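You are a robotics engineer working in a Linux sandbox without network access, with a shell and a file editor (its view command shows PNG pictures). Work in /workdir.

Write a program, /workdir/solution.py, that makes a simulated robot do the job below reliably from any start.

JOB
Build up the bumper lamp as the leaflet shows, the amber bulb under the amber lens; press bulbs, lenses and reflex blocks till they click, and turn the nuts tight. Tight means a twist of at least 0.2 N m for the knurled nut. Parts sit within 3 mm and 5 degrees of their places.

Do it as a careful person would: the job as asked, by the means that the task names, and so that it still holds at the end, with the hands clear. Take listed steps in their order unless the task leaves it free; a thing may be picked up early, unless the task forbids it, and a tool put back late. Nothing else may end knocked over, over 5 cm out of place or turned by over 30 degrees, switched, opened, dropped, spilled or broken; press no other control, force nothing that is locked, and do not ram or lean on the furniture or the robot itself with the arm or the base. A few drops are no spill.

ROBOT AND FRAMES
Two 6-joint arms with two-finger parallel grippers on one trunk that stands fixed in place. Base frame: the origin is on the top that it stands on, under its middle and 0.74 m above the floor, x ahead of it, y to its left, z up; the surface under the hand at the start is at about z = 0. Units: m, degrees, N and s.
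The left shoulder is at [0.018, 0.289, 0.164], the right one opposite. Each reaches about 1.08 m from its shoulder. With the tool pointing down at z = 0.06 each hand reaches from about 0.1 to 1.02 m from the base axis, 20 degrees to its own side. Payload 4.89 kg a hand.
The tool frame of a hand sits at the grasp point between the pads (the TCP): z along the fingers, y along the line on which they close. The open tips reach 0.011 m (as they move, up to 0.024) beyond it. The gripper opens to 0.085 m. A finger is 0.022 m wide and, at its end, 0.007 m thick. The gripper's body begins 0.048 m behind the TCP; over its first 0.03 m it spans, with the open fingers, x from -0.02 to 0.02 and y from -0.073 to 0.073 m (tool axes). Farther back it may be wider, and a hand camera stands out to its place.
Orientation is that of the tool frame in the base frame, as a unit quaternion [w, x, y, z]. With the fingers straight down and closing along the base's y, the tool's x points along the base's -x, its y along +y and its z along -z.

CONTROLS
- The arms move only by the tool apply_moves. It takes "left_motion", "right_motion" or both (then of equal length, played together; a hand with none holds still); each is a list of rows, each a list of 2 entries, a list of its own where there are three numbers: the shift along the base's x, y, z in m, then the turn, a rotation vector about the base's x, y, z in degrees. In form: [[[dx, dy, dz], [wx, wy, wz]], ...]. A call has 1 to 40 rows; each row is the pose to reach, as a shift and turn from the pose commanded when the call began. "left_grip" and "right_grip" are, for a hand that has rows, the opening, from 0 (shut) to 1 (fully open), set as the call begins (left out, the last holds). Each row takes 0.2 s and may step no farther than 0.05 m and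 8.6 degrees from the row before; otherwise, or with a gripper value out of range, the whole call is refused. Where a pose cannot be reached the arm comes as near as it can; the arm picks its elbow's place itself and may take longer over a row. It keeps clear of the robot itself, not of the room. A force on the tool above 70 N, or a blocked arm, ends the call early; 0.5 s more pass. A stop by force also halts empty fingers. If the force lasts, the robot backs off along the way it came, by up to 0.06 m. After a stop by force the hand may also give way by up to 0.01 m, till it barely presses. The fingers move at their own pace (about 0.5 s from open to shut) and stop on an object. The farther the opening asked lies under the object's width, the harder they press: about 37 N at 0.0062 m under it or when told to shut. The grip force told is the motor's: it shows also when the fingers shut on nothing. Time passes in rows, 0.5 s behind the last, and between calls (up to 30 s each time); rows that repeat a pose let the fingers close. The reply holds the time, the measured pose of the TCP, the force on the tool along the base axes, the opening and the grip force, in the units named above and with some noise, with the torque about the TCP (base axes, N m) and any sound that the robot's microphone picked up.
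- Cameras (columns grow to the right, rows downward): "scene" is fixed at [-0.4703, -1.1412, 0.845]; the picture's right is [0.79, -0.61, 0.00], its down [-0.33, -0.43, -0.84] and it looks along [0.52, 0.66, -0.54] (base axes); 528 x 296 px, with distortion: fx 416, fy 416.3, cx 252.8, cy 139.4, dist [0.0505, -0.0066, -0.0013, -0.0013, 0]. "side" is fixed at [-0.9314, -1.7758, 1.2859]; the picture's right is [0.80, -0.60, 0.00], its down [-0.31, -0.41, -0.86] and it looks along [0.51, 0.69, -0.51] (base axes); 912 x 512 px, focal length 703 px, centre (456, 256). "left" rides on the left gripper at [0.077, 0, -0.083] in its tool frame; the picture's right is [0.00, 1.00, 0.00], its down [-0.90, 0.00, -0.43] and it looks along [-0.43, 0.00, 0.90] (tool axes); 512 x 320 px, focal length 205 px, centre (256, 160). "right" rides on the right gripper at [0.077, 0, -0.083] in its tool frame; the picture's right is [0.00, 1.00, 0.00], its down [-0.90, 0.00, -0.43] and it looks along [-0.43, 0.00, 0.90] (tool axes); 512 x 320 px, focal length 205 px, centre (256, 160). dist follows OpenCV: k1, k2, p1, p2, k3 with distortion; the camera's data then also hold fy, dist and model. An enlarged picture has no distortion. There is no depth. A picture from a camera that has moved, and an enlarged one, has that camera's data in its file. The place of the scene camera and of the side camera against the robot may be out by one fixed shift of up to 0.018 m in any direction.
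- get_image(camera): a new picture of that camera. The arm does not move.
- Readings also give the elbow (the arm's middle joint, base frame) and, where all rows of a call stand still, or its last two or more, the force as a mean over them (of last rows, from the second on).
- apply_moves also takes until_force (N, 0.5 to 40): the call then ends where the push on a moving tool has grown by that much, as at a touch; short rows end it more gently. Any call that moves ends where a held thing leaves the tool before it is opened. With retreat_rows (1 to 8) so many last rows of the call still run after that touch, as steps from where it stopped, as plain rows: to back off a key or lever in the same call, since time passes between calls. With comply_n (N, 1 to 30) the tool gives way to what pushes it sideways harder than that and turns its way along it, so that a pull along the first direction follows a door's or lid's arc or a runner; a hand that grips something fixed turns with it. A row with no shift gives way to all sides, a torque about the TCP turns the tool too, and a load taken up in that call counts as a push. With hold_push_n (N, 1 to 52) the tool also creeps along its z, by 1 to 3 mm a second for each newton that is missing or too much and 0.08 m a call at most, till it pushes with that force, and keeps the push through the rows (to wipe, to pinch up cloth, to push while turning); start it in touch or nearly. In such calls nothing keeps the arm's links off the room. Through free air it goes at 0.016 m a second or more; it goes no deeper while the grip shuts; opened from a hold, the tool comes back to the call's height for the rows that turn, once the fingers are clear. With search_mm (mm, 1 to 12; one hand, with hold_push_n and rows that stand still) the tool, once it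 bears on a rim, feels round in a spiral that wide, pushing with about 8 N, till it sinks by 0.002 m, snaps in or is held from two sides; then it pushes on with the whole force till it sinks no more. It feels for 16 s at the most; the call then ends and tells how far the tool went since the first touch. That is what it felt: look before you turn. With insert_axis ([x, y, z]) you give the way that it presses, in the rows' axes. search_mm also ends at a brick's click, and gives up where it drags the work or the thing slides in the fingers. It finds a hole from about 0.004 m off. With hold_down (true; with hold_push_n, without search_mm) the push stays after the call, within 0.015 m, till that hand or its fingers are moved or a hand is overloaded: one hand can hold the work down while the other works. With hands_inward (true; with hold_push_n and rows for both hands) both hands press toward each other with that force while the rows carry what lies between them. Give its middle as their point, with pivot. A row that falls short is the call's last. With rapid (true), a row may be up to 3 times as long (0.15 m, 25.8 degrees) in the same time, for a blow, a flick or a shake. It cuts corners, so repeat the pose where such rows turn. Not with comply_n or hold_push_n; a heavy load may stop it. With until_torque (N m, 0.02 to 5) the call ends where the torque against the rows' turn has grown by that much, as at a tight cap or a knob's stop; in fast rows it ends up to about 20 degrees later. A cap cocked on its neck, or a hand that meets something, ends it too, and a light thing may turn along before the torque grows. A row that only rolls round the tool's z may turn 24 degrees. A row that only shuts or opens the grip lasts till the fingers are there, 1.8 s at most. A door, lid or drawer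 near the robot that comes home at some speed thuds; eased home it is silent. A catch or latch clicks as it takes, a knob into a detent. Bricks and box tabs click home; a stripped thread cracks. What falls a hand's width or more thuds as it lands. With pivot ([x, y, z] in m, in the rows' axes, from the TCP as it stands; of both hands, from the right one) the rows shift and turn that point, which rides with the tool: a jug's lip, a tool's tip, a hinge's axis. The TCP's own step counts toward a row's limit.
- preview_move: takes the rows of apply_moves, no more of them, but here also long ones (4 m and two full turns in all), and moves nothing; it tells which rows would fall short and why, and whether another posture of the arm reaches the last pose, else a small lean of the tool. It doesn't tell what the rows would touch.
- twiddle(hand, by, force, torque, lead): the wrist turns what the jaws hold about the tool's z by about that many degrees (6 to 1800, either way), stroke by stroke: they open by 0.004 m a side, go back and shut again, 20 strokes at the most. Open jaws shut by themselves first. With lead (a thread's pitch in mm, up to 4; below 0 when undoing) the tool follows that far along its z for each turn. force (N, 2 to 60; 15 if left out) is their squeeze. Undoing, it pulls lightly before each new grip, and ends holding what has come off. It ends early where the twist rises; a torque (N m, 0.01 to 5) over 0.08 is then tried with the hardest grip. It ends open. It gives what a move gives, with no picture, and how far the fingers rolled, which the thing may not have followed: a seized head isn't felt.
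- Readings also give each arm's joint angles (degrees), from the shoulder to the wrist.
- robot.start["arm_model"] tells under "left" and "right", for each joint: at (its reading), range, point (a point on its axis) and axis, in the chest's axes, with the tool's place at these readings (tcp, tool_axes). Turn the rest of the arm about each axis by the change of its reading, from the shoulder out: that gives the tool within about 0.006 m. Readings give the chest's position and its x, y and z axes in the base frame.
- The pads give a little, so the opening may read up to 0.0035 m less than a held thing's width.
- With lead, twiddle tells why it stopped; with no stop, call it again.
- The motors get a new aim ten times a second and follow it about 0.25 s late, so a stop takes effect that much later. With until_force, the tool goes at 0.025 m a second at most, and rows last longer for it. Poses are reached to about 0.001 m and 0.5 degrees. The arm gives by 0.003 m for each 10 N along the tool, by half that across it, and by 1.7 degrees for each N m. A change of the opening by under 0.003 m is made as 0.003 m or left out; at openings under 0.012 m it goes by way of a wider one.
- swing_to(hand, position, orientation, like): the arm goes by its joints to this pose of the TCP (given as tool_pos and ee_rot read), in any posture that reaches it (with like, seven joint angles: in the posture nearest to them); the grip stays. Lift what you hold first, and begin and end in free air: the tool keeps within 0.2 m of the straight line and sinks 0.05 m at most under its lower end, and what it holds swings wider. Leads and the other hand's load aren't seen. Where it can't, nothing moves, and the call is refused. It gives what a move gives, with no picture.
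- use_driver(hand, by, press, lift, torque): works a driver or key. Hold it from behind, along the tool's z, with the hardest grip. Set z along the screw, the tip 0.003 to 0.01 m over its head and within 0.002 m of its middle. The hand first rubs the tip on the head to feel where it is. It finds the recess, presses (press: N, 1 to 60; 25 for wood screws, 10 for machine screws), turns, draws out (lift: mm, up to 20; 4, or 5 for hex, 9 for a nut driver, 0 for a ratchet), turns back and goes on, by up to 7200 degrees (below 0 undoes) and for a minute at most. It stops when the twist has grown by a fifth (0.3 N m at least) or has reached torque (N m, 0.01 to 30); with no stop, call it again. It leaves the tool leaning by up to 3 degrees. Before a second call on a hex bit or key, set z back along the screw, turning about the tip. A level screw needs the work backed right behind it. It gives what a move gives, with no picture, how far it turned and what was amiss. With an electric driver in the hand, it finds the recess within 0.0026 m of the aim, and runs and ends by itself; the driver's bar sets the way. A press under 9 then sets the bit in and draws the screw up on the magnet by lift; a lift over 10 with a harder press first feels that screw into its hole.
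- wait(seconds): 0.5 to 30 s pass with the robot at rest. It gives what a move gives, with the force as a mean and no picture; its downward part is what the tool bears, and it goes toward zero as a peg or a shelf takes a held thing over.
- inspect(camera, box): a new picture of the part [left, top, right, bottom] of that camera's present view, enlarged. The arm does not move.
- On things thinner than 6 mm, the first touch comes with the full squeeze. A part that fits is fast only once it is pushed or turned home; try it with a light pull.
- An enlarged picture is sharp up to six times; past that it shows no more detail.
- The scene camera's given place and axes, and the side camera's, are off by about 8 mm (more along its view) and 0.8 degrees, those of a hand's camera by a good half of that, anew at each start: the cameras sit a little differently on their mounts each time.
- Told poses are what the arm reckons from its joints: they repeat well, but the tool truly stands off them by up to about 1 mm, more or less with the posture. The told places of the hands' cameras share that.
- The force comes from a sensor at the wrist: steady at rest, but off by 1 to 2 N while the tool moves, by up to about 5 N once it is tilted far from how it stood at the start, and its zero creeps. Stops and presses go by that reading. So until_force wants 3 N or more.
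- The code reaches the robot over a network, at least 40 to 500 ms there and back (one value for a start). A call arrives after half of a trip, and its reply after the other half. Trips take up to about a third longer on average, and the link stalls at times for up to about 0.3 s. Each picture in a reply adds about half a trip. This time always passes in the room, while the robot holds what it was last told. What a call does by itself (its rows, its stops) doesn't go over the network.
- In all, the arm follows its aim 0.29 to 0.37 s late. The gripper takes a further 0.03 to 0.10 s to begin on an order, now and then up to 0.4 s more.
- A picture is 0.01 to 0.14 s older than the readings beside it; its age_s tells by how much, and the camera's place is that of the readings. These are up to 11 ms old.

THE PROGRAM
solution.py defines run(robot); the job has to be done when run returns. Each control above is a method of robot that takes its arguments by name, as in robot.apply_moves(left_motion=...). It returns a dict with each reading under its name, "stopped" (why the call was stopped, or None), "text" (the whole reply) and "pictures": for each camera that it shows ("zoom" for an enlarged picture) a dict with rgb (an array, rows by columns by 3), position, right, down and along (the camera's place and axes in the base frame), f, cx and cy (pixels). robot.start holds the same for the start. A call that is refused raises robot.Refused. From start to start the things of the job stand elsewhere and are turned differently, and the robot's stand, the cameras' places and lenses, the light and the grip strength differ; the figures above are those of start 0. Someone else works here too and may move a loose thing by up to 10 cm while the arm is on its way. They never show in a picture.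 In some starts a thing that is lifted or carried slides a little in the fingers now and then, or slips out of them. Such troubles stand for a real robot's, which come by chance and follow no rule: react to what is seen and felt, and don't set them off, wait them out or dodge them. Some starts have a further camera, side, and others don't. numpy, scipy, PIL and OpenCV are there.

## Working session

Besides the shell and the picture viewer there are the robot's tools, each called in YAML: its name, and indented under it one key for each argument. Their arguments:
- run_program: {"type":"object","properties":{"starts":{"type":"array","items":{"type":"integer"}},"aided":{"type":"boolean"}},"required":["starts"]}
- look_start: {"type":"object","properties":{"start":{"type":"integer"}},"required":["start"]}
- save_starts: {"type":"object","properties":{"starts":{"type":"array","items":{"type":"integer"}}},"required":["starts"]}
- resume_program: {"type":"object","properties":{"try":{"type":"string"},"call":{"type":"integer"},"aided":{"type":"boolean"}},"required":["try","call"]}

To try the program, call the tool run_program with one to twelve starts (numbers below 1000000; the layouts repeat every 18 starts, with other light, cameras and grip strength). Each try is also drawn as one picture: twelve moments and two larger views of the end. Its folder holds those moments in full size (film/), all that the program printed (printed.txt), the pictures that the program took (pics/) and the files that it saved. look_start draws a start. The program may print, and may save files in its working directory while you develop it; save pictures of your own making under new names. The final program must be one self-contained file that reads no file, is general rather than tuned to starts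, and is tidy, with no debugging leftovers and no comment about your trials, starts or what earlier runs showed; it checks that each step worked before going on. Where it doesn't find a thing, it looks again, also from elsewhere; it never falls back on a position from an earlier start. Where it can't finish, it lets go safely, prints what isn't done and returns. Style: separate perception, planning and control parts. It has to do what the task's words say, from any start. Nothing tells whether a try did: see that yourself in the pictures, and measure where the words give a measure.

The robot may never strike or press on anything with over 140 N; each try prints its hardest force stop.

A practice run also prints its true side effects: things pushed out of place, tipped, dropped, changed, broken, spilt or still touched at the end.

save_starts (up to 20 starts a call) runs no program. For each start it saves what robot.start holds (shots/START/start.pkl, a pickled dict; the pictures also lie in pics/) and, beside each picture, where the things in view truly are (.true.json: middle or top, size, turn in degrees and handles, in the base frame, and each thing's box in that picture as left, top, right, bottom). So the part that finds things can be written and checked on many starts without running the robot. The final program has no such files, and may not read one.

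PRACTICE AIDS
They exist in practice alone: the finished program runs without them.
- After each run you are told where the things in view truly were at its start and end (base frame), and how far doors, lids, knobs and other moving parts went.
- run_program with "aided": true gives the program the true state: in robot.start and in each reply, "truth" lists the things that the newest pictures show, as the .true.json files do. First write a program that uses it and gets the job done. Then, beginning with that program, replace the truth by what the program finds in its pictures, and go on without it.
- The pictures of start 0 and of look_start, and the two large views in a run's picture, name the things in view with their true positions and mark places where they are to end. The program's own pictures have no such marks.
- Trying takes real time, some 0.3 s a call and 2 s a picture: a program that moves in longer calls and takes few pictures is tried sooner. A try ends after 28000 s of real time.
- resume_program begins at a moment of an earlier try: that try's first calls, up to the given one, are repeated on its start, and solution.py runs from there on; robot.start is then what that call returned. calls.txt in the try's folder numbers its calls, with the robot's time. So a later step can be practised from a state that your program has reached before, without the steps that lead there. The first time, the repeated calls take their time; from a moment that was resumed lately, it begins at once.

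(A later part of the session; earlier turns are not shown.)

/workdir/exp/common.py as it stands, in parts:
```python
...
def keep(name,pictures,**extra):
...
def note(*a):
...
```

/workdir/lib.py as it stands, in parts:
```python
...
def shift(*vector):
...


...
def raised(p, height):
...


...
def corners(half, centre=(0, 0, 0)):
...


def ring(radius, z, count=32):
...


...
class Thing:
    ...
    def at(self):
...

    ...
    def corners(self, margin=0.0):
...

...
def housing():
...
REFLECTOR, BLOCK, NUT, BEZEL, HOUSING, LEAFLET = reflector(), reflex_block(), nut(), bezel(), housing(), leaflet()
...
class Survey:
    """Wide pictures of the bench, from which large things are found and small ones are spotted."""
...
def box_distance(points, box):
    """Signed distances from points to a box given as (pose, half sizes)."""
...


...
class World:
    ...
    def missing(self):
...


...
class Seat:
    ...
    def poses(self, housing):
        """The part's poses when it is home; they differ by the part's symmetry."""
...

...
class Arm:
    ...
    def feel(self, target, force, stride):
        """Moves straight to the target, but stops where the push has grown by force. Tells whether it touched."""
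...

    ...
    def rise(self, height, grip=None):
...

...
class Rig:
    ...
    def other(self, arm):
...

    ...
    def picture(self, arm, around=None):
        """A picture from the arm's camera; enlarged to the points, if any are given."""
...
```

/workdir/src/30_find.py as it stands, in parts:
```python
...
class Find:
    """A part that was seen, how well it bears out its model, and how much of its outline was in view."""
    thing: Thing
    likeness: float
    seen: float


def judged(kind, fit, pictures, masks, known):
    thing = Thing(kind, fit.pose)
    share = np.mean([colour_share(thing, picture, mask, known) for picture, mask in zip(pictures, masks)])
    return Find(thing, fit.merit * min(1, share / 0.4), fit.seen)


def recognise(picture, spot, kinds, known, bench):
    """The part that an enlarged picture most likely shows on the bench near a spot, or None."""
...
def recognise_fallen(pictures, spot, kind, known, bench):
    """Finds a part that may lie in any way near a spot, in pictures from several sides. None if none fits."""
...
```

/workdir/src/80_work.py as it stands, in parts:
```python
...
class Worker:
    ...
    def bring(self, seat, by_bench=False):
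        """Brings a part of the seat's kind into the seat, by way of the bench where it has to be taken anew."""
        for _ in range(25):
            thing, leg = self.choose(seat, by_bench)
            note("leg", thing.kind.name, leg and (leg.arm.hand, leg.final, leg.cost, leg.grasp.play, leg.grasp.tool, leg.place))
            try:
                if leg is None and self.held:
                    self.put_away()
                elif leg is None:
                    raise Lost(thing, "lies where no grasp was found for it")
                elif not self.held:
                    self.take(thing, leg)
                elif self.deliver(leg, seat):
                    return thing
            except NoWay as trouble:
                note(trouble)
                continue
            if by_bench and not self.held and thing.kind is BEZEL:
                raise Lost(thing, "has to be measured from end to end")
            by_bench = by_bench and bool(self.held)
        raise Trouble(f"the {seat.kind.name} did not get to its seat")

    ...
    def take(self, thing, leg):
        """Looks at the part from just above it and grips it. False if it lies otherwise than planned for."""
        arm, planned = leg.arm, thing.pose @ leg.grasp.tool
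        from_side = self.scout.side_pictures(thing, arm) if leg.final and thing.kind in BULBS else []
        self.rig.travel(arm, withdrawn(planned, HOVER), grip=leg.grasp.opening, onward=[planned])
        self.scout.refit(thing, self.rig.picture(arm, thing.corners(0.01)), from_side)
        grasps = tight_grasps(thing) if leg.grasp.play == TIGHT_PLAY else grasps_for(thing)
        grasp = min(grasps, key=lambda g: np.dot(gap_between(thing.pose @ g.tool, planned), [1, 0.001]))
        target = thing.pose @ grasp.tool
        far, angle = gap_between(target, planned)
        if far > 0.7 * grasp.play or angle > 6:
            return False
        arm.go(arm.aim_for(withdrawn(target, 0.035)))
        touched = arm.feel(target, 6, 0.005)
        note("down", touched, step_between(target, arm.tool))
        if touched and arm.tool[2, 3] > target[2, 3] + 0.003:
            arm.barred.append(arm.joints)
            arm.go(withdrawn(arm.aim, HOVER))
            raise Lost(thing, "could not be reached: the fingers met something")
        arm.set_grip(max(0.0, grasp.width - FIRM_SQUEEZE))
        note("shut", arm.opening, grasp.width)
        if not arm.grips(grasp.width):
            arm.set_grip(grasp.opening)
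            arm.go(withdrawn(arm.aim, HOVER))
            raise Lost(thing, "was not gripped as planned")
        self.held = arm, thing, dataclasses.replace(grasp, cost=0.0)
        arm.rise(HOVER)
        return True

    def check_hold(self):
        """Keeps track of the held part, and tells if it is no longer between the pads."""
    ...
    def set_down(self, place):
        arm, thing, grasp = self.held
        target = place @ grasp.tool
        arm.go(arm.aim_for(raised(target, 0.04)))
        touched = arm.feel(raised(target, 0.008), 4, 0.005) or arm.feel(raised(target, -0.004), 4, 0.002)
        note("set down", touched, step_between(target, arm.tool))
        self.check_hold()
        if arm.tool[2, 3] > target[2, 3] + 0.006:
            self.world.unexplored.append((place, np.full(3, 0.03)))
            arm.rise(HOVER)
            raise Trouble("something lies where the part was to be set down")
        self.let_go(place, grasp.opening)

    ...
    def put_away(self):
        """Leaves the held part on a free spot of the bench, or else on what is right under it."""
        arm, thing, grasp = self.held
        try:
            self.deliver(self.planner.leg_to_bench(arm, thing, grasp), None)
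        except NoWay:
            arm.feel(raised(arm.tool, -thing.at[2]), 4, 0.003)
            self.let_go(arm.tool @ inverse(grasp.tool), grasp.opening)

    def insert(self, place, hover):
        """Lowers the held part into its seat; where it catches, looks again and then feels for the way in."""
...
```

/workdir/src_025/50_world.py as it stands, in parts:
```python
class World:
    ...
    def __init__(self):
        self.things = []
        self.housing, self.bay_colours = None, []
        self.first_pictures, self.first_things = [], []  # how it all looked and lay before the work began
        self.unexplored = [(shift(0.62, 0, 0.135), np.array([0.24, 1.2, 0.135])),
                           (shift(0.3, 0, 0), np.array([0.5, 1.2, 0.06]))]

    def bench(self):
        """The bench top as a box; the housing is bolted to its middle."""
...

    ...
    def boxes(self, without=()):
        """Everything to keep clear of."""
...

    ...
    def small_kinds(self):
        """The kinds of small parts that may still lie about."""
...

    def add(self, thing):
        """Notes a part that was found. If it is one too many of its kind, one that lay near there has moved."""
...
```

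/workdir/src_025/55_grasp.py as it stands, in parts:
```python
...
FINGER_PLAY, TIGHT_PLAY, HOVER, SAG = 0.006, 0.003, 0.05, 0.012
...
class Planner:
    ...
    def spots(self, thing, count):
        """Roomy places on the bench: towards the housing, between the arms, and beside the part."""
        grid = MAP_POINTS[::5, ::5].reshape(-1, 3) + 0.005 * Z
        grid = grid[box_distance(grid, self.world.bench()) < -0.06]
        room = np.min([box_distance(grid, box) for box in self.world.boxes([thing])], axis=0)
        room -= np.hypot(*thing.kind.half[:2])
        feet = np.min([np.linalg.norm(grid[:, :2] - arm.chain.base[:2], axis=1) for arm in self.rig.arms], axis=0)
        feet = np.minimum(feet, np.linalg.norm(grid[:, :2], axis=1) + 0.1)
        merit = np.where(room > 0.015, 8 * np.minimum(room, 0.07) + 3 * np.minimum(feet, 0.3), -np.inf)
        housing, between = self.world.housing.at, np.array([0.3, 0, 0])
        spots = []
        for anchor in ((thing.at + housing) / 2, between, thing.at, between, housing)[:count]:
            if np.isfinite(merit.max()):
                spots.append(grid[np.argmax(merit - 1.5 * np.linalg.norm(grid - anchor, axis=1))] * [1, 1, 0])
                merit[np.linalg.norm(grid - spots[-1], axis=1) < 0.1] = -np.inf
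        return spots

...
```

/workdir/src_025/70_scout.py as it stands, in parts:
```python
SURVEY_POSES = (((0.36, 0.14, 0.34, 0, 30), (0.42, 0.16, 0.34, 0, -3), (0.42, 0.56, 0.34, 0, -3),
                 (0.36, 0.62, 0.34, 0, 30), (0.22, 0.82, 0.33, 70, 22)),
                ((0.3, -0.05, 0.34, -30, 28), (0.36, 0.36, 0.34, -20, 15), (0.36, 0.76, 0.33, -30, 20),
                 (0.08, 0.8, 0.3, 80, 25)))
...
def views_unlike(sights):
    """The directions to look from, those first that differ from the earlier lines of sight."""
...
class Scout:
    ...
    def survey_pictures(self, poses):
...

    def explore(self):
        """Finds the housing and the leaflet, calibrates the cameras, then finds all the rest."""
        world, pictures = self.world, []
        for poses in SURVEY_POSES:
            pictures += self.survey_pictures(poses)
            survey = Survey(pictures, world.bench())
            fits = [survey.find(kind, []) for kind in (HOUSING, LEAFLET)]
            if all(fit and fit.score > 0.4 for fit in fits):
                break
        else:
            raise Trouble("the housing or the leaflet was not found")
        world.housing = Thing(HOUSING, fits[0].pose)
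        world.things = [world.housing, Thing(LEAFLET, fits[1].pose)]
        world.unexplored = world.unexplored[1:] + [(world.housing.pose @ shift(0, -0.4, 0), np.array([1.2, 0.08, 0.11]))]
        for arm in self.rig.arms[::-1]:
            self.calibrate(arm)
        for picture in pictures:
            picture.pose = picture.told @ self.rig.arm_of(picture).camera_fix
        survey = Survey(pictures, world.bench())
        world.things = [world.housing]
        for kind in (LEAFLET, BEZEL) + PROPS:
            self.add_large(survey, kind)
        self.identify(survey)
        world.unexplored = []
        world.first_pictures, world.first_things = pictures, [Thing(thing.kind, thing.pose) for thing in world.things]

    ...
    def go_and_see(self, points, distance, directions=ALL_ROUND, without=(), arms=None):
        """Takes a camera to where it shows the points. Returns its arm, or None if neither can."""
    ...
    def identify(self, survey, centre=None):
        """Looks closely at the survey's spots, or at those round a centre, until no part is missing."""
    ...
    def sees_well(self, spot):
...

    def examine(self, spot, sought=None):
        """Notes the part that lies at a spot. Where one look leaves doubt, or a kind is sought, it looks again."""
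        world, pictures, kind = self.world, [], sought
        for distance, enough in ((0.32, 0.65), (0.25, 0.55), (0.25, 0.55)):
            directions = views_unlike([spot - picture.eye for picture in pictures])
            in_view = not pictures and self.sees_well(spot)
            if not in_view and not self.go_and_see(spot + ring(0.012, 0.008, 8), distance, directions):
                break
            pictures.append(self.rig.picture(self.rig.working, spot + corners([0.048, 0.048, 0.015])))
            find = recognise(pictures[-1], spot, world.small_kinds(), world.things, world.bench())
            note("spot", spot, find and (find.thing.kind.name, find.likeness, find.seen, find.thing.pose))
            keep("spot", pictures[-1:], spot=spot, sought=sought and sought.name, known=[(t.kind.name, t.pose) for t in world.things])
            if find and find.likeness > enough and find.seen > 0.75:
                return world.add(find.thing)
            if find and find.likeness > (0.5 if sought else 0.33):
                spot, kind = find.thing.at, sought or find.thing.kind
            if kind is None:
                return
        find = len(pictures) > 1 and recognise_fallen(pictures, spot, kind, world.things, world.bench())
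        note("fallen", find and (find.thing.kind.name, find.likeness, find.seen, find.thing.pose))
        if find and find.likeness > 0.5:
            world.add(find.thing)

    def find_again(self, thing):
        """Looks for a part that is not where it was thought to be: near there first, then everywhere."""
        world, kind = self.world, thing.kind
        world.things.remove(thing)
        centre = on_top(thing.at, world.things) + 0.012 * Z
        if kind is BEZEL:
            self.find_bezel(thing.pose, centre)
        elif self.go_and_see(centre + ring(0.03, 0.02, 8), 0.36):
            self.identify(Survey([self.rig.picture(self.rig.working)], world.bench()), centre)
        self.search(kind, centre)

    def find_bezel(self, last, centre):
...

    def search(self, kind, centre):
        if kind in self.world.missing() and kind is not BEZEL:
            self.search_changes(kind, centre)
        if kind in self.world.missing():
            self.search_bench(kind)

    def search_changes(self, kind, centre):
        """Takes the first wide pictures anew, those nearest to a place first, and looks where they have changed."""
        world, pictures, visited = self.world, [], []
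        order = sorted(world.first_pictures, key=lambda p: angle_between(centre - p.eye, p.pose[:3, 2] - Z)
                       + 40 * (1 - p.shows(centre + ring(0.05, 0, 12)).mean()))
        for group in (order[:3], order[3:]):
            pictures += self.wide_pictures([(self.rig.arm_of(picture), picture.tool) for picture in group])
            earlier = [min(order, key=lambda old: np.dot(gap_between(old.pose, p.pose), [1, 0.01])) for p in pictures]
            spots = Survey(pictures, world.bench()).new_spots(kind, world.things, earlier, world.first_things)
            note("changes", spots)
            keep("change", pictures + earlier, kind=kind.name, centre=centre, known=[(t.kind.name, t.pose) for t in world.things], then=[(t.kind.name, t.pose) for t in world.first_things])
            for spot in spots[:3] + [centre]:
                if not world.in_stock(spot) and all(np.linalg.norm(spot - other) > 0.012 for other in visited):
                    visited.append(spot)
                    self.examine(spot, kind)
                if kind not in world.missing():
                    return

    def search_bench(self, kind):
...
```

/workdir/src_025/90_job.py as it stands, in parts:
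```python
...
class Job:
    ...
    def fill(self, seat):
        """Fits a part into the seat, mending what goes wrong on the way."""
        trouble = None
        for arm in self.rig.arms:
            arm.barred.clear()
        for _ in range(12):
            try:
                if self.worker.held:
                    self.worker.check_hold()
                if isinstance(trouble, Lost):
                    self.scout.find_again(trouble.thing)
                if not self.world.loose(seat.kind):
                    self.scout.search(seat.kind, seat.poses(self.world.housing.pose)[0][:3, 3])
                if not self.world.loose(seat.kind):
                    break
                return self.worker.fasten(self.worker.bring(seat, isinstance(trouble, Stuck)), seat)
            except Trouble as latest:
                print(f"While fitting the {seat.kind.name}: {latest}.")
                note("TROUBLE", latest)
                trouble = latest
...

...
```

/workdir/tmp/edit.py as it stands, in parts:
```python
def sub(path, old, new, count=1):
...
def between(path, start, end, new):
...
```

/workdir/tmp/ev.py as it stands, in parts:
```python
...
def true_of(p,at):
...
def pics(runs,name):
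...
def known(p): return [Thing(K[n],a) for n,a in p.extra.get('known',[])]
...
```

View /workdir/tmp/a.png

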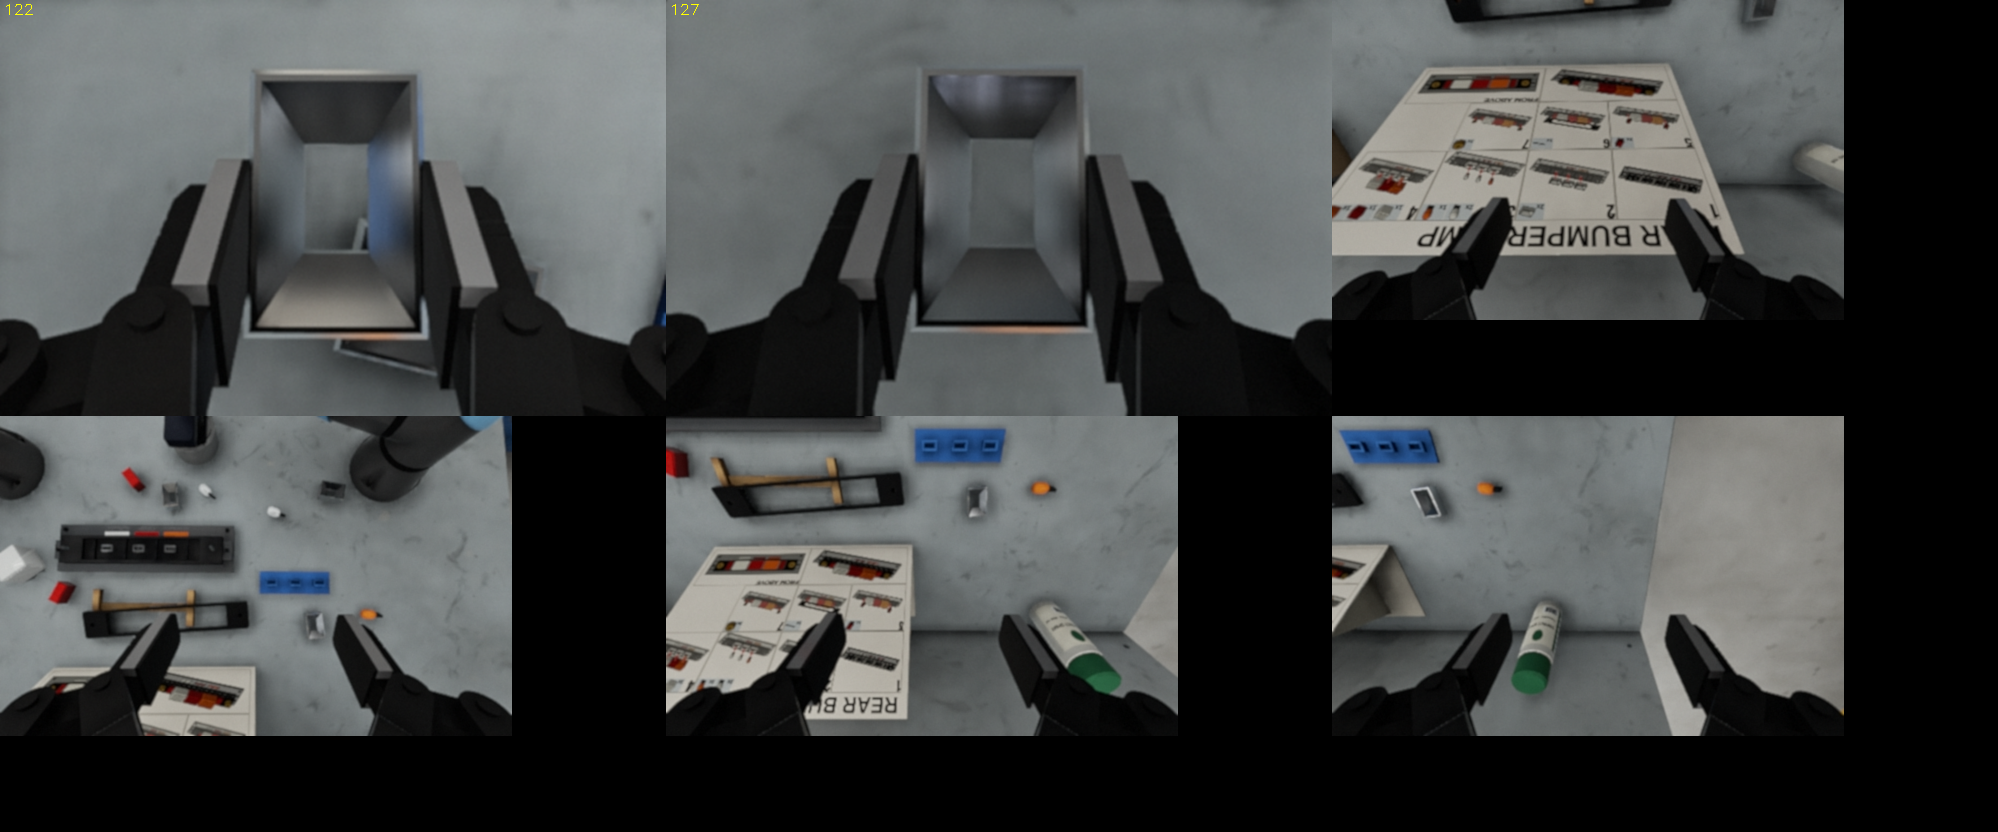

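```bash
cd /workdir && python3 - <<'E'
import sys; sys.path.insert(0,'tmp')
from edit import *
between('src/70_scout.py','    def examine(self','    def find_again(','''    def examine(self, spot, sought=None):
        """Notes the part that lies at a spot. Where one look leaves doubt, or a kind is sought, it looks again."""
        world, pictures, kind, earlier = self.world, [], sought, []
        for distance, enough in ((0.32, 0.65), (0.25, 0.55), (0.25, 0.55)):
            directions = views_unlike([spot - picture.eye for picture in pictures])
            in_view = not pictures and self.sees_well(spot)
            if not in_view and not self.go_and_see(spot + ring(0.012, 0.008, 8), distance, directions):
                break
            pictures.append(self.rig.picture(self.rig.working, spot + corners([0.048, 0.048, 0.015])))
            find = recognise(pictures[-1], spot, world.small_kinds(), world.things, world.bench())
            note("spot", spot, find and (find.thing.kind.name, find.likeness, find.seen, find.thing.pose))
            keep("spot", pictures[-1:], spot=spot, sought=sought and sought.name, known=[(t.kind.name, t.pose) for t in world.things])
            if find and find.seen > 0.75 and (find.likeness > enough or any(map(find.bears_out, earlier))):
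                return world.add(find.thing)
            if find and find.likeness > (0.5 if sought else 0.33):
                spot, kind, earlier = find.thing.at, sought or find.thing.kind, earlier + [find]
            if kind is None:
                return
        find = len(pictures) > 1 and recognise_fallen(pictures, spot, kind, world.things, world.bench())
        note("fallen", find and (find.thing.kind.name, find.likeness, find.seen, find.thing.pose))
        if find and find.likeness > 0.5:
            world.add(find.thing)
        elif earlier:
            world.unclear.append(spot)

''')
sub('src/30_find.py','''    likeness: float
    seen: float

''','''    likeness: float
    seen: float

    def bears_out(self, other):
        """Whether this and a find from another side are both fair, and put the same part in the same place."""
        apart = np.linalg.norm(self.thing.corners()[:, None] - other.thing.corners(), axis=2).min(axis=1)
        return (self.thing.kind is other.thing.kind and min(self.likeness, other.likeness) > 0.42
                and np.median(apart) < 0.003)

''')
sub('src/50_world.py','''        self.first_pictures, self.first_things''','''        self.unclear = []  # places where something seems to lie that was not recognised
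        self.first_pictures, self.first_things''')
sub('src/55_grasp.py','''        room = np.min([box_distance(grid, box) for box in self.world.boxes([thing])], axis=0)
''','''        boxes = self.world.boxes([thing]) + [(shift(spot), np.full(3, 0.035)) for spot in self.world.unclear]
        room = np.min([box_distance(grid, box) for box in boxes], axis=0)
''')
sub('src/80_work.py','''            self.world.unexplored.append((place, np.full(3, 0.03)))
''','''            self.world.unclear.append(place[:3, 3])
''')
sub('src/80_work.py','for _ in range(25):','for _ in range(40):')
sub('src/80_work.py','''grips it. False if it lies otherwise than planned for."""''','''grips it, unless it lies otherwise than planned for."""''')
sub('src/80_work.py','''        if far > 0.7 * grasp.play or angle > 6:
            return False
''','''        if far > 0.7 * grasp.play or angle > 6:
            return
''')
sub('src/80_work.py','''        arm.rise(HOVER)
        return True

    def check_hold''','''        arm.rise(HOVER)

    def check_hold''')
sub('src/80_work.py','''        except NoWay:
            arm.feel(raised(arm.tool, -thing.at[2]), 4, 0.003)
''','''        except NoWay:
            self.check_hold()
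            arm.feel(raised(arm.tool, -thing.at[2]), 4, 0.003)
''')
E
python3 build.py lib; cd tmp; cat > t28.py <<'E'
from ev import *
for run,p in pics(['025_start28','025_start49'],'spot'):
    p.extra['kind']='reflector'
    t=true_of(p,p.extra['spot'])
    if not t or t['centre'][2]>0.012: continue
    f=recognise(p,p.extra['spot'],[REFLECTOR],known(p),(shift(.3,0,0),np.array([.4,.8,.1])))
    print(run,p.extra['call'],f and ('%.2f'%f.likeness,(f.thing.at-t['centre'])*1e3))
E
python3 t28.py; cd ..; grep -E "spot .*(reflector|None)|fallen" runs/025_start49/log.txt | cut -c1-150
```

```text
025_start28 65 ('0.73', array([-0.91, -0.48,  0.34]))
025_start28 66 ('0.67', array([-0.84, -0.75,  0.29]))
025_start28 68 ('0.65', array([-0.38, -0.76,  0.31]))
025_start28 70 ('0.63', array([-0.35, -0.57,  0.33]))
025_start28 72 ('0.79', array([-0.69, -0.5 ,  0.4 ]))
025_start28 162 ('0.52', array([-0.34, -0.47,  0.37]))
025_start28 164 ('0.63', array([-0.17, -0.58,  0.29]))
025_start28 166 ('0.64', array([-0.33, -0.68,  0.28]))
025_start28 198 ('0.52', array([-0.15, -0.36,  0.32]))
025_start28 200 ('0.66', array([-0.12, -0.65,  0.29]))
025_start28 202 ('0.63', array([-0.29, -0.48,  0.29]))
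025_start49 53 ('0.62', array([-0.86,  0.29,  0.29]))
025_start49 55 ('0.68', array([-1.43,  0.02,  0.39]))
025_start49 64 ('0.53', array([-1.28,  1.21,  0.24]))
025_start49 66 ('0.49', array([-0.58,  1.02,  0.3 ]))
025_start49 68 ('0.49', array([-0.92,  0.84,  0.27]))
025_start49 70 ('0.68', array([-0.76,  1.02,  0.16]))
025_start49 73 ('0.53', array([-0.9 ,  0.39,  0.33]))
025_start49 75 ('0.47', array([-0.87,  0.19,  0.26]))
025_start49 77 ('0.47', array([-0.82,  0.64,  0.29]))
025_start49 201 ('0.73', array([-0.92, -0.24,  0.35]))
 112 #53 spot [0.128 -0.048 0.012] (reflector 0.483 1 [126.9 -47.2 10.3 0.0 0.1 7.9])
 115 #55 spot [0.1269 -0.04717 0.0103] (reflector 0.6805 1 [126.6 -49.0 10.4 0.0 -0.1 8.0])
 141 #64 spot [0.112 0.296 0.012] (reflector 0.5348 1 [114.7 301.2 10.2 0.0 -0.0 78.9])
 144 #66 spot [0.1147 0.3012 0.01024] (reflector 0.4502 1 [117.0 300.7 10.3 -0.1 -0.1 78.8])
 149 #68 spot [0.117 0.3007 0.01032] (reflector 0.4887 1 [115.1 300.8 10.3 0.1 0.1 78.5])
 219 #68 fallen None
 238 #70 spot [0.116 0.328 0.012] (reflector 0.6726 1 [115.2 301.0 10.1 0.1 0.0 79.2])
 248 #73 spot [0.4 0.256 0.012] (reflector 0.5298 1 [403.1 259.4 10.3 -0.1 -0.1 6.9])
 251 #75 spot [0.4031 0.2594 0.01033] (reflector 0.4662 1 [403.1 259.2 10.3 0.0 -0.0 6.8])
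 255 #77 spot [0.4031 0.2592 0.01026] (reflector 0.4249 1 [402.9 261.4 10.3 0.2 -0.0 6.6])
 300 #77 fallen (reflector 0.4911 1 [403.1 259.4 10.2 -0.1 -0.1 6.9])
 325 #83 spot [0.4 -0.152 0.012] (reflector 0.3008 0.775 [403.0 -148.2 10.2 -179.9 -7.1 -0.0])
 347 #91 spot [0.072 -0.328 0.012] None
 351 #93 spot [0.136 0.356 0.012] None
 461 #156 spot [0.2493 -0.03566 0.0334] None
 463 #158 spot [0.2493 -0.03566 0.0334] None
 468 #161 spot [0.2493 -0.03566 0.0334] None
 531 #161 fallen (reflector 0.4605 0.7824 [228.9 -36.3 22.5 79.4 81.3 59.9])
 597 #199 spot [0.4 -0.152 0.012] (reflector 0.279 0.7292 [402.9 -148.3 10.2 -179.9 -7.2 0.0])
 600 #201 spot [0.4 0.256 0.012] (reflector 0.7287 1 [403.1 258.8 10.3 -0.0 -0.1 6.8])
```

```bash
cd /workdir && python3 - <<'E'
import sys; sys.path.insert(0,'tmp')
from edit import *
sub('src/70_scout.py','''        self.search(kind, centre)
''','''        self.search_changes(kind, centre)
        self.search_bench(kind)
''')
between('src/70_scout.py','    def search(self, kind, centre):','    def search_changes(','')
sub('src/70_scout.py','''        world, pictures, visited = self.world, [], []
        order = sorted(''','''        world, pictures, visited = self.world, [], []
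        if kind is BEZEL or kind not in world.missing():
            return
        order = sorted(''')
sub('src/70_scout.py','''        for poses in SURVEY_POSES:
            pictures += self.survey_pictures(poses)
            self.identify(Survey(pictures, self.world.bench()))
            if kind not in self.world.missing():
                return
''','''        for poses in SURVEY_POSES:
            if kind in self.world.missing():
                pictures += self.survey_pictures(poses)
                self.identify(Survey(pictures, self.world.bench()))
''')
sub('src/90_job.py','''                    self.scout.search(seat.kind, seat.poses(self.world.housing.pose)[0][:3, 3])
''','''                    self.scout.search_bench(seat.kind)
                    self.scout.search_changes(seat.kind, seat.poses(self.world.housing.pose)[0][:3, 3])
''')
E
python3 build.py exp/common.py && rm -rf src_026 && cp -r src src_026
for s in 18 27 30 49; do echo == $s; grep -E "caught|searched|no free|TROUBLE|press 40|press 52|joint" runs/025_start$s/log.txt | cut -c1-140; done
```

```text
== 18
 288 #132 joint 0.9406 1 [0.4 0.2 -0.1 -0.5 -0.2 0.0]
 323 #153 joint 0.9023 1 [-0.0 -0.2 -0.0 -57.7 -170.5 0.0]
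 391 #189 joint 0.9094 1 [-0.2 -0.2 0.0 -0.2 -0.2 -0.1]
 430 #207 press 40 [0.4 0.5 -0.3 -0.5 -0.3 -0.0] 0
 705 #355 press 40 [-0.1 -0.2 -0.1 0.2 0.1 0.2] 0
 753 #382 press 40 [0.6 0.1 -0.2 0.2 -0.1 0.0] 0
1032 #455 no free way for the right arm
1034 #456 no free way for the right arm
1036 #457 no free way for the right arm
1038 #458 no free way for the right arm
1040 #459 no free way for the right arm
== 27
 180 #76 no free way for the left arm
 287 #131 joint 0.9114 1 [0.0 -0.1 -0.2 0.1 0.2 0.0]
 295 #136 no free way for the right arm
 330 #154 joint 0.9012 1 [-0.0 -0.0 0.1 55.0 -171.4 -0.2]
 335 #159 no free way for the right arm
 375 #179 joint 0.8738 1 [0.1 -0.1 -0.0 -95.4 -152.5 0.2]
 423 #201 press 40 [1.7 0.7 -0.7 -0.4 -0.0 -0.3] 0
 496 #243 press 40 [0.4 0.5 -0.1 0.1 -0.1 0.0] 0
== 30
 316 #144 joint 0.9094 1 [0.2 -0.2 0.1 -0.1 0.1 -0.0]
 380 #177 no free way for the left arm
 404 #188 joint 0.9442 1 [0.0 0.2 -0.1 0.3 -1.2 0.1]
 473 #215 joint 0.8767 1 [-0.0 -0.2 -0.1 -40.6 -175.3 0.5]
 572 #259 TROUBLE the white lens is not where it was
 721 #330 press 40 [0.3 0.2 -0.4 -0.1 -0.1 0.1] 0
 806 #371 press 40 [0.4 0.0 -0.2 0.2 -0.1 -0.2] 0
 860 #398 press 40 [0.7 -0.5 -0.3 -0.1 -0.2 -0.0] 0
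 906 #422 press 40 [0.8 -0.7 -0.3 0.2 -0.0 -0.0] 0
== 49
 356 #95 no free way for the right arm
 410 #125 TROUBLE something lies where the part was to be set down
 684 #239 joint 0.9128 1 [-0.0 -0.2 -0.3 -0.6 0.2 -0.0]
 768 #277 joint 0.916 1 [0.2 0.1 -0.2 -0.0 -0.1 -0.0]
 820 #301 joint 0.8545 1 [0.2 -0.2 -0.4 -0.6 0.1 0.0]
 858 #318 press 40 [0.6 0.2 0.2 0.0 -0.1 -0.3] 0
 944 #357 press 40 [0.5 0.4 0.2 -0.2 -0.2 0.2] 0
1169 #471 press 40 [0.6 1.6 0.2 0.2 -0.2 -0.1] 0
```

run_program:
  starts: [47,46,33,34,35,42]
  aided: true

```text
start 47: the program ran to its end; ended at 1560 s after 479 calls; force stops 0; side effects: none; picture: runs/026_start47/film.png
truly, at the start (base frame, m): chrome reflector middle [0.356, 0.137, 0.01], turned -55.0 degrees; chrome reflector middle [0.196, 0.266, 0.01], turned 69.0 degrees; chrome reflector middle [0.194, 0.151, 0.01], turned -113.0 degrees; lamp bezel middle [0.336, -0.113, 0.018], turned -88.0 degrees; amber bulb middle [0.12, 0.18, 0.01], turned -141.0 degrees; clear bulb middle [0.406, 0.341, 0.01], turned -58.0 degrees; clear bulb middle [0.447, 0.249, 0.01], turned -149.0 degrees; amber lamp lens middle [0.105, -0.545, 0.022], turned -164.0 degrees; red lamp lens middle [0.342, -0.436, 0.022], turned -114.0 degrees; white lamp lens middle [0.334, -0.612, 0.022], turned -2.0 degrees; red reflex block middle [0.228, -0.446, 0.013], turned 96.0 degrees; red reflex block middle [0.062, -0.236, 0.013], turned 135.0 degrees; knurled nut middle [0.431, -0.428, 0.008], turned 24.0 degrees; knurled nut middle [0.075, -0.608, 0.008], turned -11.0 degrees; leaflet middle [0.541, -0.14, 0.133], turned -96.0 degrees; bezel rest middle [0.336, -0.113, 0.006], turned -88.0 degrees
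truly, at the end (base frame, m): chrome reflector middle [0.2, -0.1, 0.034], turned -90.0 degrees; chrome reflector middle [0.2, -0.035, 0.034], turned 89.0 degrees; chrome reflector middle [0.2, -0.164, 0.034], turned 90.0 degrees; lamp bezel middle [0.2, -0.099, 0.036], turned -90.0 degrees; amber bulb middle [0.2, -0.036, 0.049], turned 90.0 degrees; clear bulb middle [0.2, -0.1, 0.049], turned 90.0 degrees; clear bulb middle [0.2, -0.164, 0.049], turned 90.0 degrees; amber lamp lens middle [0.2, -0.036, 0.051], turned 90.0 degrees; red lamp lens middle [0.2, -0.1, 0.051], turned -90.0 degrees; white lamp lens middle [0.2, -0.164, 0.051], turned -90.0 degrees; red reflex block middle [0.2, -0.209, 0.037], turned -90.0 degrees; knurled nut middle [0.2, -0.25, 0.05], turned -12.0 degrees; knurled nut middle [0.2, 0.05, 0.049], turned -84.0 degrees
The lamp is built up.

start 46: the program ran to its end; ended at 858 s after 301 calls; force stops 0; side effects: none; picture: runs/026_start46/film.png
truly, at the start (base frame, m): chrome reflector middle [0.173, 0.36, 0.01], turned 83.0 degrees; chrome reflector middle [0.418, 0.077, 0.01], turned -37.0 degrees; chrome reflector middle [0.205, 0.104, 0.01], turned 152.0 degrees; lamp bezel middle [0.428, -0.166, 0.012], turned -94.0 degrees; amber bulb middle [0.061, 0.163, 0.01], turned 178.0 degrees; clear bulb middle [0.142, 0.011, 0.01], turned 48.0 degrees; clear bulb middle [0.398, 0.224, 0.01], turned 142.0 degrees; amber lamp lens middle [0.28, -0.418, 0.022], turned -107.0 degrees; red lamp lens middle [0.104, -0.217, 0.022], turned 110.0 degrees; white lamp lens middle [0.4, -0.528, 0.022], turned 34.0 degrees; red reflex block middle [0.154, -0.534, 0.013], turned -90.0 degrees; red reflex block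 middle [0.288, -0.545, 0.013], turned 0.0 degrees; knurled nut middle [0.516, -0.469, 0.008], turned 31.0 degrees; knurled nut middle [0.223, -0.603, 0.008], turned -97.0 degrees; leaflet middle [0.604, -0.055, 0.133], turned -91.0 degrees; parts box middle [0.645, -0.67, 0.05], turned -86.0 degrees
truly, at the end (base frame, m): chrome reflector middle [0.251, -0.086, 0.034], turned 90.0 degrees; chrome reflector middle [0.25, -0.151, 0.034], turned 90.0 degrees; chrome reflector middle [0.25, -0.213, 0.034], turned 90.0 degrees; lamp bezel middle [0.428, -0.166, 0.012], turned -94.0 degrees; amber bulb middle [0.061, 0.163, 0.01], turned 178.0 degrees; clear bulb middle [0.25, -0.214, 0.049], turned 89.0 degrees; clear bulb middle [0.25, -0.15, 0.049], turned 91.0 degrees; amber lamp lens middle [0.28, -0.418, 0.022], turned -107.0 degrees; red lamp lens middle [0.104, -0.217, 0.022], turned 110.0 degrees; white lamp lens middle [0.4, -0.528, 0.022], turned 34.0 degrees; red reflex block middle [0.154, -0.534, 0.013], turned -90.0 degrees; red reflex block middle [0.288, -0.545, 0.013], turned 0.0 degrees; knurled nut middle [0.516, -0.469, 0.008], turned 31.0 degrees; knurled nut middle [0.223, -0.603, 0.008], turned -97.0 degrees
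Stopped: the amber bulb could not be found. Not fitted: amber bulb, white lens, red lens, amber lens, reflex block, reflex block, bezel, nut, nut.

start 33: the program ran to its end; ended at 3167 s after 1197 calls; force stops 0; side effects: none; picture: runs/026_start33/film.png
truly, at the start (base frame, m): chrome reflector middle [0.103, -0.061, 0.01], turned -131.0 degrees; chrome reflector middle [0.152, -0.229, 0.01], turned -114.0 degrees; chrome reflector middle [0.175, 0.085, 0.01], turned -147.0 degrees; lamp bezel middle [0.349, -0.209, 0.018], turned -90.0 degrees; amber bulb middle [0.38, 0.002, 0.01], turned 127.0 degrees; clear bulb middle [0.223, 0.23, 0.01], turned 68.0 degrees; clear bulb middle [0.372, 0.232, 0.01], turned 28.0 degrees; amber lamp lens middle [0.465, -0.632, 0.022], turned 94.0 degrees; red lamp lens middle [0.199, -0.532, 0.022], turned -134.0 degrees; white lamp lens middle [0.254, -0.762, 0.022], turned -134.0 degrees; red reflex block middle [0.387, -0.542, 0.013], turned -102.0 degrees; red reflex block middle [0.101, -0.704, 0.013], turned -70.0 degrees; knurled nut middle [0.298, -0.662, 0.008], turned -114.0 degrees; knurled nut middle [0.094, -0.639, 0.008], turned 108.0 degrees; leaflet middle [0.569, -0.209, 0.133], turned -79.0 degrees; bulb stand middle [0.315, 0.07, 0.008], turned -90.0 degrees
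truly, at the end (base frame, m): chrome reflector middle [0.251, -0.186, 0.034], turned -90.0 degrees; chrome reflector middle [0.25, -0.25, 0.034], turned -90.0 degrees; lamp bezel middle [0.25, -0.251, 0.036], turned -90.0 degrees; amber bulb middle [0.25, -0.186, 0.049], turned 90.0 degrees; clear bulb middle [0.25, -0.314, 0.049], turned 90.0 degrees; amber lamp lens middle [0.25, -0.186, 0.051], turned 90.0 degrees; red lamp lens middle [0.25, -0.25, 0.051], turned -90.0 degrees; white lamp lens middle [0.25, -0.314, 0.051], turned -90.0 degrees; red reflex block middle [0.25, -0.359, 0.037], turned -90.0 degrees; red reflex block middle [0.25, -0.141, 0.037], turned 90.0 degrees; knurled nut middle [0.25, -0.4, 0.051], turned 172.0 degrees; knurled nut middle [0.199, 0.039, 0.008], turned 166.0 degrees
While fitting the nut: the nut did not run down its stud till tight.
While fitting the nut: the nut is not where it was.
While fitting the nut: the right arm was stopped: stopped in row 2 (right hand): the held thing left the tool; the commanded pose is now the measured one.
While fitting the nut: the nut slipped out of the fingers.
While fitting the nut: the nut would not go into its seat.
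While fitting the nut: the nut would not go into its seat.
While fitting the nut: the nut would not go into its seat.
While fitting the nut: the nut would not go into its seat.
While fitting the nut: the nut would not go into its seat.
While fitting the nut: the nut would not go into its seat.
While fitting the nut: the nut would not go into its seat.
While fitting the nut: the nut would not go into its seat.
Stopped: the nut could not be fitted. Not fitted: nut, nut.

start 34: the program ran to its end; ended at 1452 s after 446 calls; force stops 0; side effects: none; picture: runs/026_start34/film.png
truly, at the start (base frame, m): chrome reflector middle [0.258, 0.351, 0.01], turned 95.0 degrees; chrome reflector middle [0.409, 0.391, 0.01], turned -137.0 degrees; chrome reflector middle [0.069, 0.253, 0.01], turned -90.0 degrees; lamp bezel middle [0.357, 0.015, 0.018], turned 75.0 degrees; amber bulb middle [0.138, 0.204, 0.01], turned -27.0 degrees; clear bulb middle [0.146, 0.058, 0.01], turned 107.0 degrees; clear bulb middle [0.326, 0.296, 0.012], turned -34.0 degrees; amber lamp lens middle [0.353, -0.453, 0.022], turned 2.0 degrees; red lamp lens middle [0.374, -0.286, 0.022], turned 172.0 degrees; white lamp lens middle [0.01, -0.168, 0.022], turned -30.0 degrees; red reflex block middle [0.097, -0.202, 0.013], turned 69.0 degrees; red reflex block middle [0.174, -0.221, 0.013], turned -60.0 degrees; knurled nut middle [0.14, -0.02, 0.008], turned 32.0 degrees; knurled nut middle [0.322, -0.2, 0.008], turned 33.0 degrees; spray can middle [0.665, 0.61, 0.1], turned -96.0 degrees; leaflet middle [0.591, 0.011, 0.133], turned -82.0 degrees
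truly, at the end (base frame, m): chrome reflector middle [0.25, -0.015, 0.034], turned -90.0 degrees; chrome reflector middle [0.25, 0.115, 0.034], turned 90.0 degrees; chrome reflector middle [0.25, 0.049, 0.034], turned 90.0 degrees; lamp bezel middle [0.249, 0.05, 0.036], turned 90.0 degrees; amber bulb middle [0.25, 0.114, 0.049], turned -89.0 degrees; clear bulb middle [0.25, -0.014, 0.049], turned -91.0 degrees; amber lamp lens middle [0.25, 0.114, 0.051], turned 90.0 degrees; red lamp lens middle [0.25, 0.05, 0.051], turned -90.0 degrees; white lamp lens middle [0.25, -0.014, 0.051], turned 90.0 degrees; red reflex block middle [0.25, 0.159, 0.037], turned 90.0 degrees; red reflex block middle [0.25, -0.059, 0.037], turned 90.0 degrees; knurled nut middle [0.25, -0.1, 0.05], turned -14.0 degrees; knurled nut middle [0.25, 0.2, 0.049], turned 137.0 degrees
While fitting the reflector: the reflector is not where it was.
The lamp is built up.

start 35: the program ran to its end; ended at 1419 s after 471 calls; force stops 0; side effects: none; picture: runs/026_start35/film.png
truly, at the start (base frame, m): chrome reflector middle [0.215, 0.163, 0.01], turned -131.0 degrees; chrome reflector middle [0.386, 0.374, 0.01], turned 20.0 degrees; chrome reflector middle [0.056, 0.293, 0.01], turned 101.0 degrees; lamp bezel middle [0.399, -0.112, 0.018], turned -85.0 degrees; amber bulb middle [0.494, 0.125, 0.01], turned 117.0 degrees; clear bulb middle [0.31, 0.056, 0.01], turned 142.0 degrees; clear bulb middle [0.114, 0.186, 0.01], turned 0.0 degrees; amber lamp lens middle [0.398, -0.552, 0.022], turned 159.0 degrees; red lamp lens middle [0.263, -0.339, 0.022], turned 14.0 degrees; white lamp lens middle [0.056, -0.167, 0.022], turned 27.0 degrees; red reflex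 block middle [0.423, -0.358, 0.013], turned 45.0 degrees; red reflex block middle [0.227, -0.595, 0.013], turned 4.0 degrees; knurled nut middle [0.374, -0.416, 0.008], turned -16.0 degrees; knurled nut middle [0.268, -0.426, 0.008], turned 84.0 degrees; leaflet middle [0.611, -0.18, 0.133], turned -93.0 degrees; parts box middle [0.645, -0.62, 0.05], turned -86.0 degrees
truly, at the end (base frame, m): chrome reflector middle [0.25, -0.165, 0.034], turned -90.0 degrees; chrome reflector middle [0.25, -0.1, 0.034], turned 90.0 degrees; chrome reflector middle [0.25, -0.036, 0.034], turned 90.0 degrees; lamp bezel middle [0.25, -0.099, 0.036], turned -90.0 degrees; amber bulb middle [0.25, -0.036, 0.049], turned 90.0 degrees; clear bulb middle [0.25, -0.164, 0.049], turned 91.0 degrees; clear bulb middle [0.25, -0.1, 0.049], turned 90.0 degrees; amber lamp lens middle [0.25, -0.036, 0.051], turned 90.0 degrees; red lamp lens middle [0.25, -0.1, 0.051], turned -90.0 degrees; white lamp lens middle [0.25, -0.164, 0.051], turned 90.0 degrees; red reflex block middle [0.25, -0.209, 0.037], turned 90.0 degrees; red reflex block middle [0.25, 0.009, 0.037], turned 90.0 degrees; knurled nut middle [0.25, 0.05, 0.049], turned -175.0 degrees; knurled nut middle [0.25, -0.25, 0.049], turned -78.0 degrees
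While fitting the white lens: the white lens is not where it was.
The lamp is built up.

start 42: the program ran to its end; ended at 1758 s after 526 calls; force stops 0; side effects: none; picture: runs/026_start42/film.png
truly, at the start (base frame, m): chrome reflector middle [0.154, 0.624, 0.01], turned 19.0 degrees; chrome reflector middle [0.152, 0.524, 0.01], turned 163.0 degrees; chrome reflector middle [0.274, 0.641, 0.01], turned -60.0 degrees; lamp bezel middle [0.373, 0.102, 0.018], turned -80.0 degrees; amber bulb middle [0.209, 0.367, 0.01], turned 80.0 degrees; clear bulb middle [0.37, 0.325, 0.01], turned -134.0 degrees; clear bulb middle [0.435, 0.314, 0.01], turned 127.0 degrees; amber lamp lens middle [0.318, -0.338, 0.022], turned 68.0 degrees; red lamp lens middle [0.051, -0.126, 0.022], turned -114.0 degrees; white lamp lens middle [0.371, -0.124, 0.022], turned 177.0 degrees; red reflex block middle [0.107, 0.011, 0.013], turned 103.0 degrees; red reflex block middle [0.145, -0.135, 0.013], turned 155.0 degrees; knurled nut middle [0.469, -0.226, 0.008], turned 81.0 degrees; knurled nut middle [0.283, -0.217, 0.008], turned 19.0 degrees; leaflet middle [0.591, 0.047, 0.133], turned -91.0 degrees; bezel rest middle [0.366, 0.146, 0.006], turned -89.0 degrees
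truly, at the end (base frame, m): chrome reflector middle [0.251, 0.15, 0.034], turned 90.0 degrees; chrome reflector middle [0.25, 0.214, 0.034], turned 90.0 degrees; chrome reflector middle [0.25, 0.086, 0.034], turned -90.0 degrees; lamp bezel middle [0.25, 0.149, 0.036], turned -90.0 degrees; amber bulb middle [0.25, 0.214, 0.049], turned 88.0 degrees; clear bulb middle [0.25, 0.086, 0.049], turned -91.0 degrees; clear bulb middle [0.25, 0.15, 0.049], turned -89.0 degrees; amber lamp lens middle [0.25, 0.214, 0.051], turned -90.0 degrees; red lamp lens middle [0.25, 0.15, 0.051], turned 90.0 degrees; white lamp lens middle [0.25, 0.086, 0.051], turned 90.0 degrees; red reflex block middle [0.25, 0.259, 0.037], turned -90.0 degrees; red reflex block middle [0.25, 0.041, 0.037], turned 90.0 degrees; knurled nut middle [0.25, 0.3, 0.049], turned 158.0 degrees; knurled nut middle [0.25, 0.0, 0.05], turned 162.0 degrees
While fitting the red lens: the red lens is not where it was.
The lamp is built up.
```

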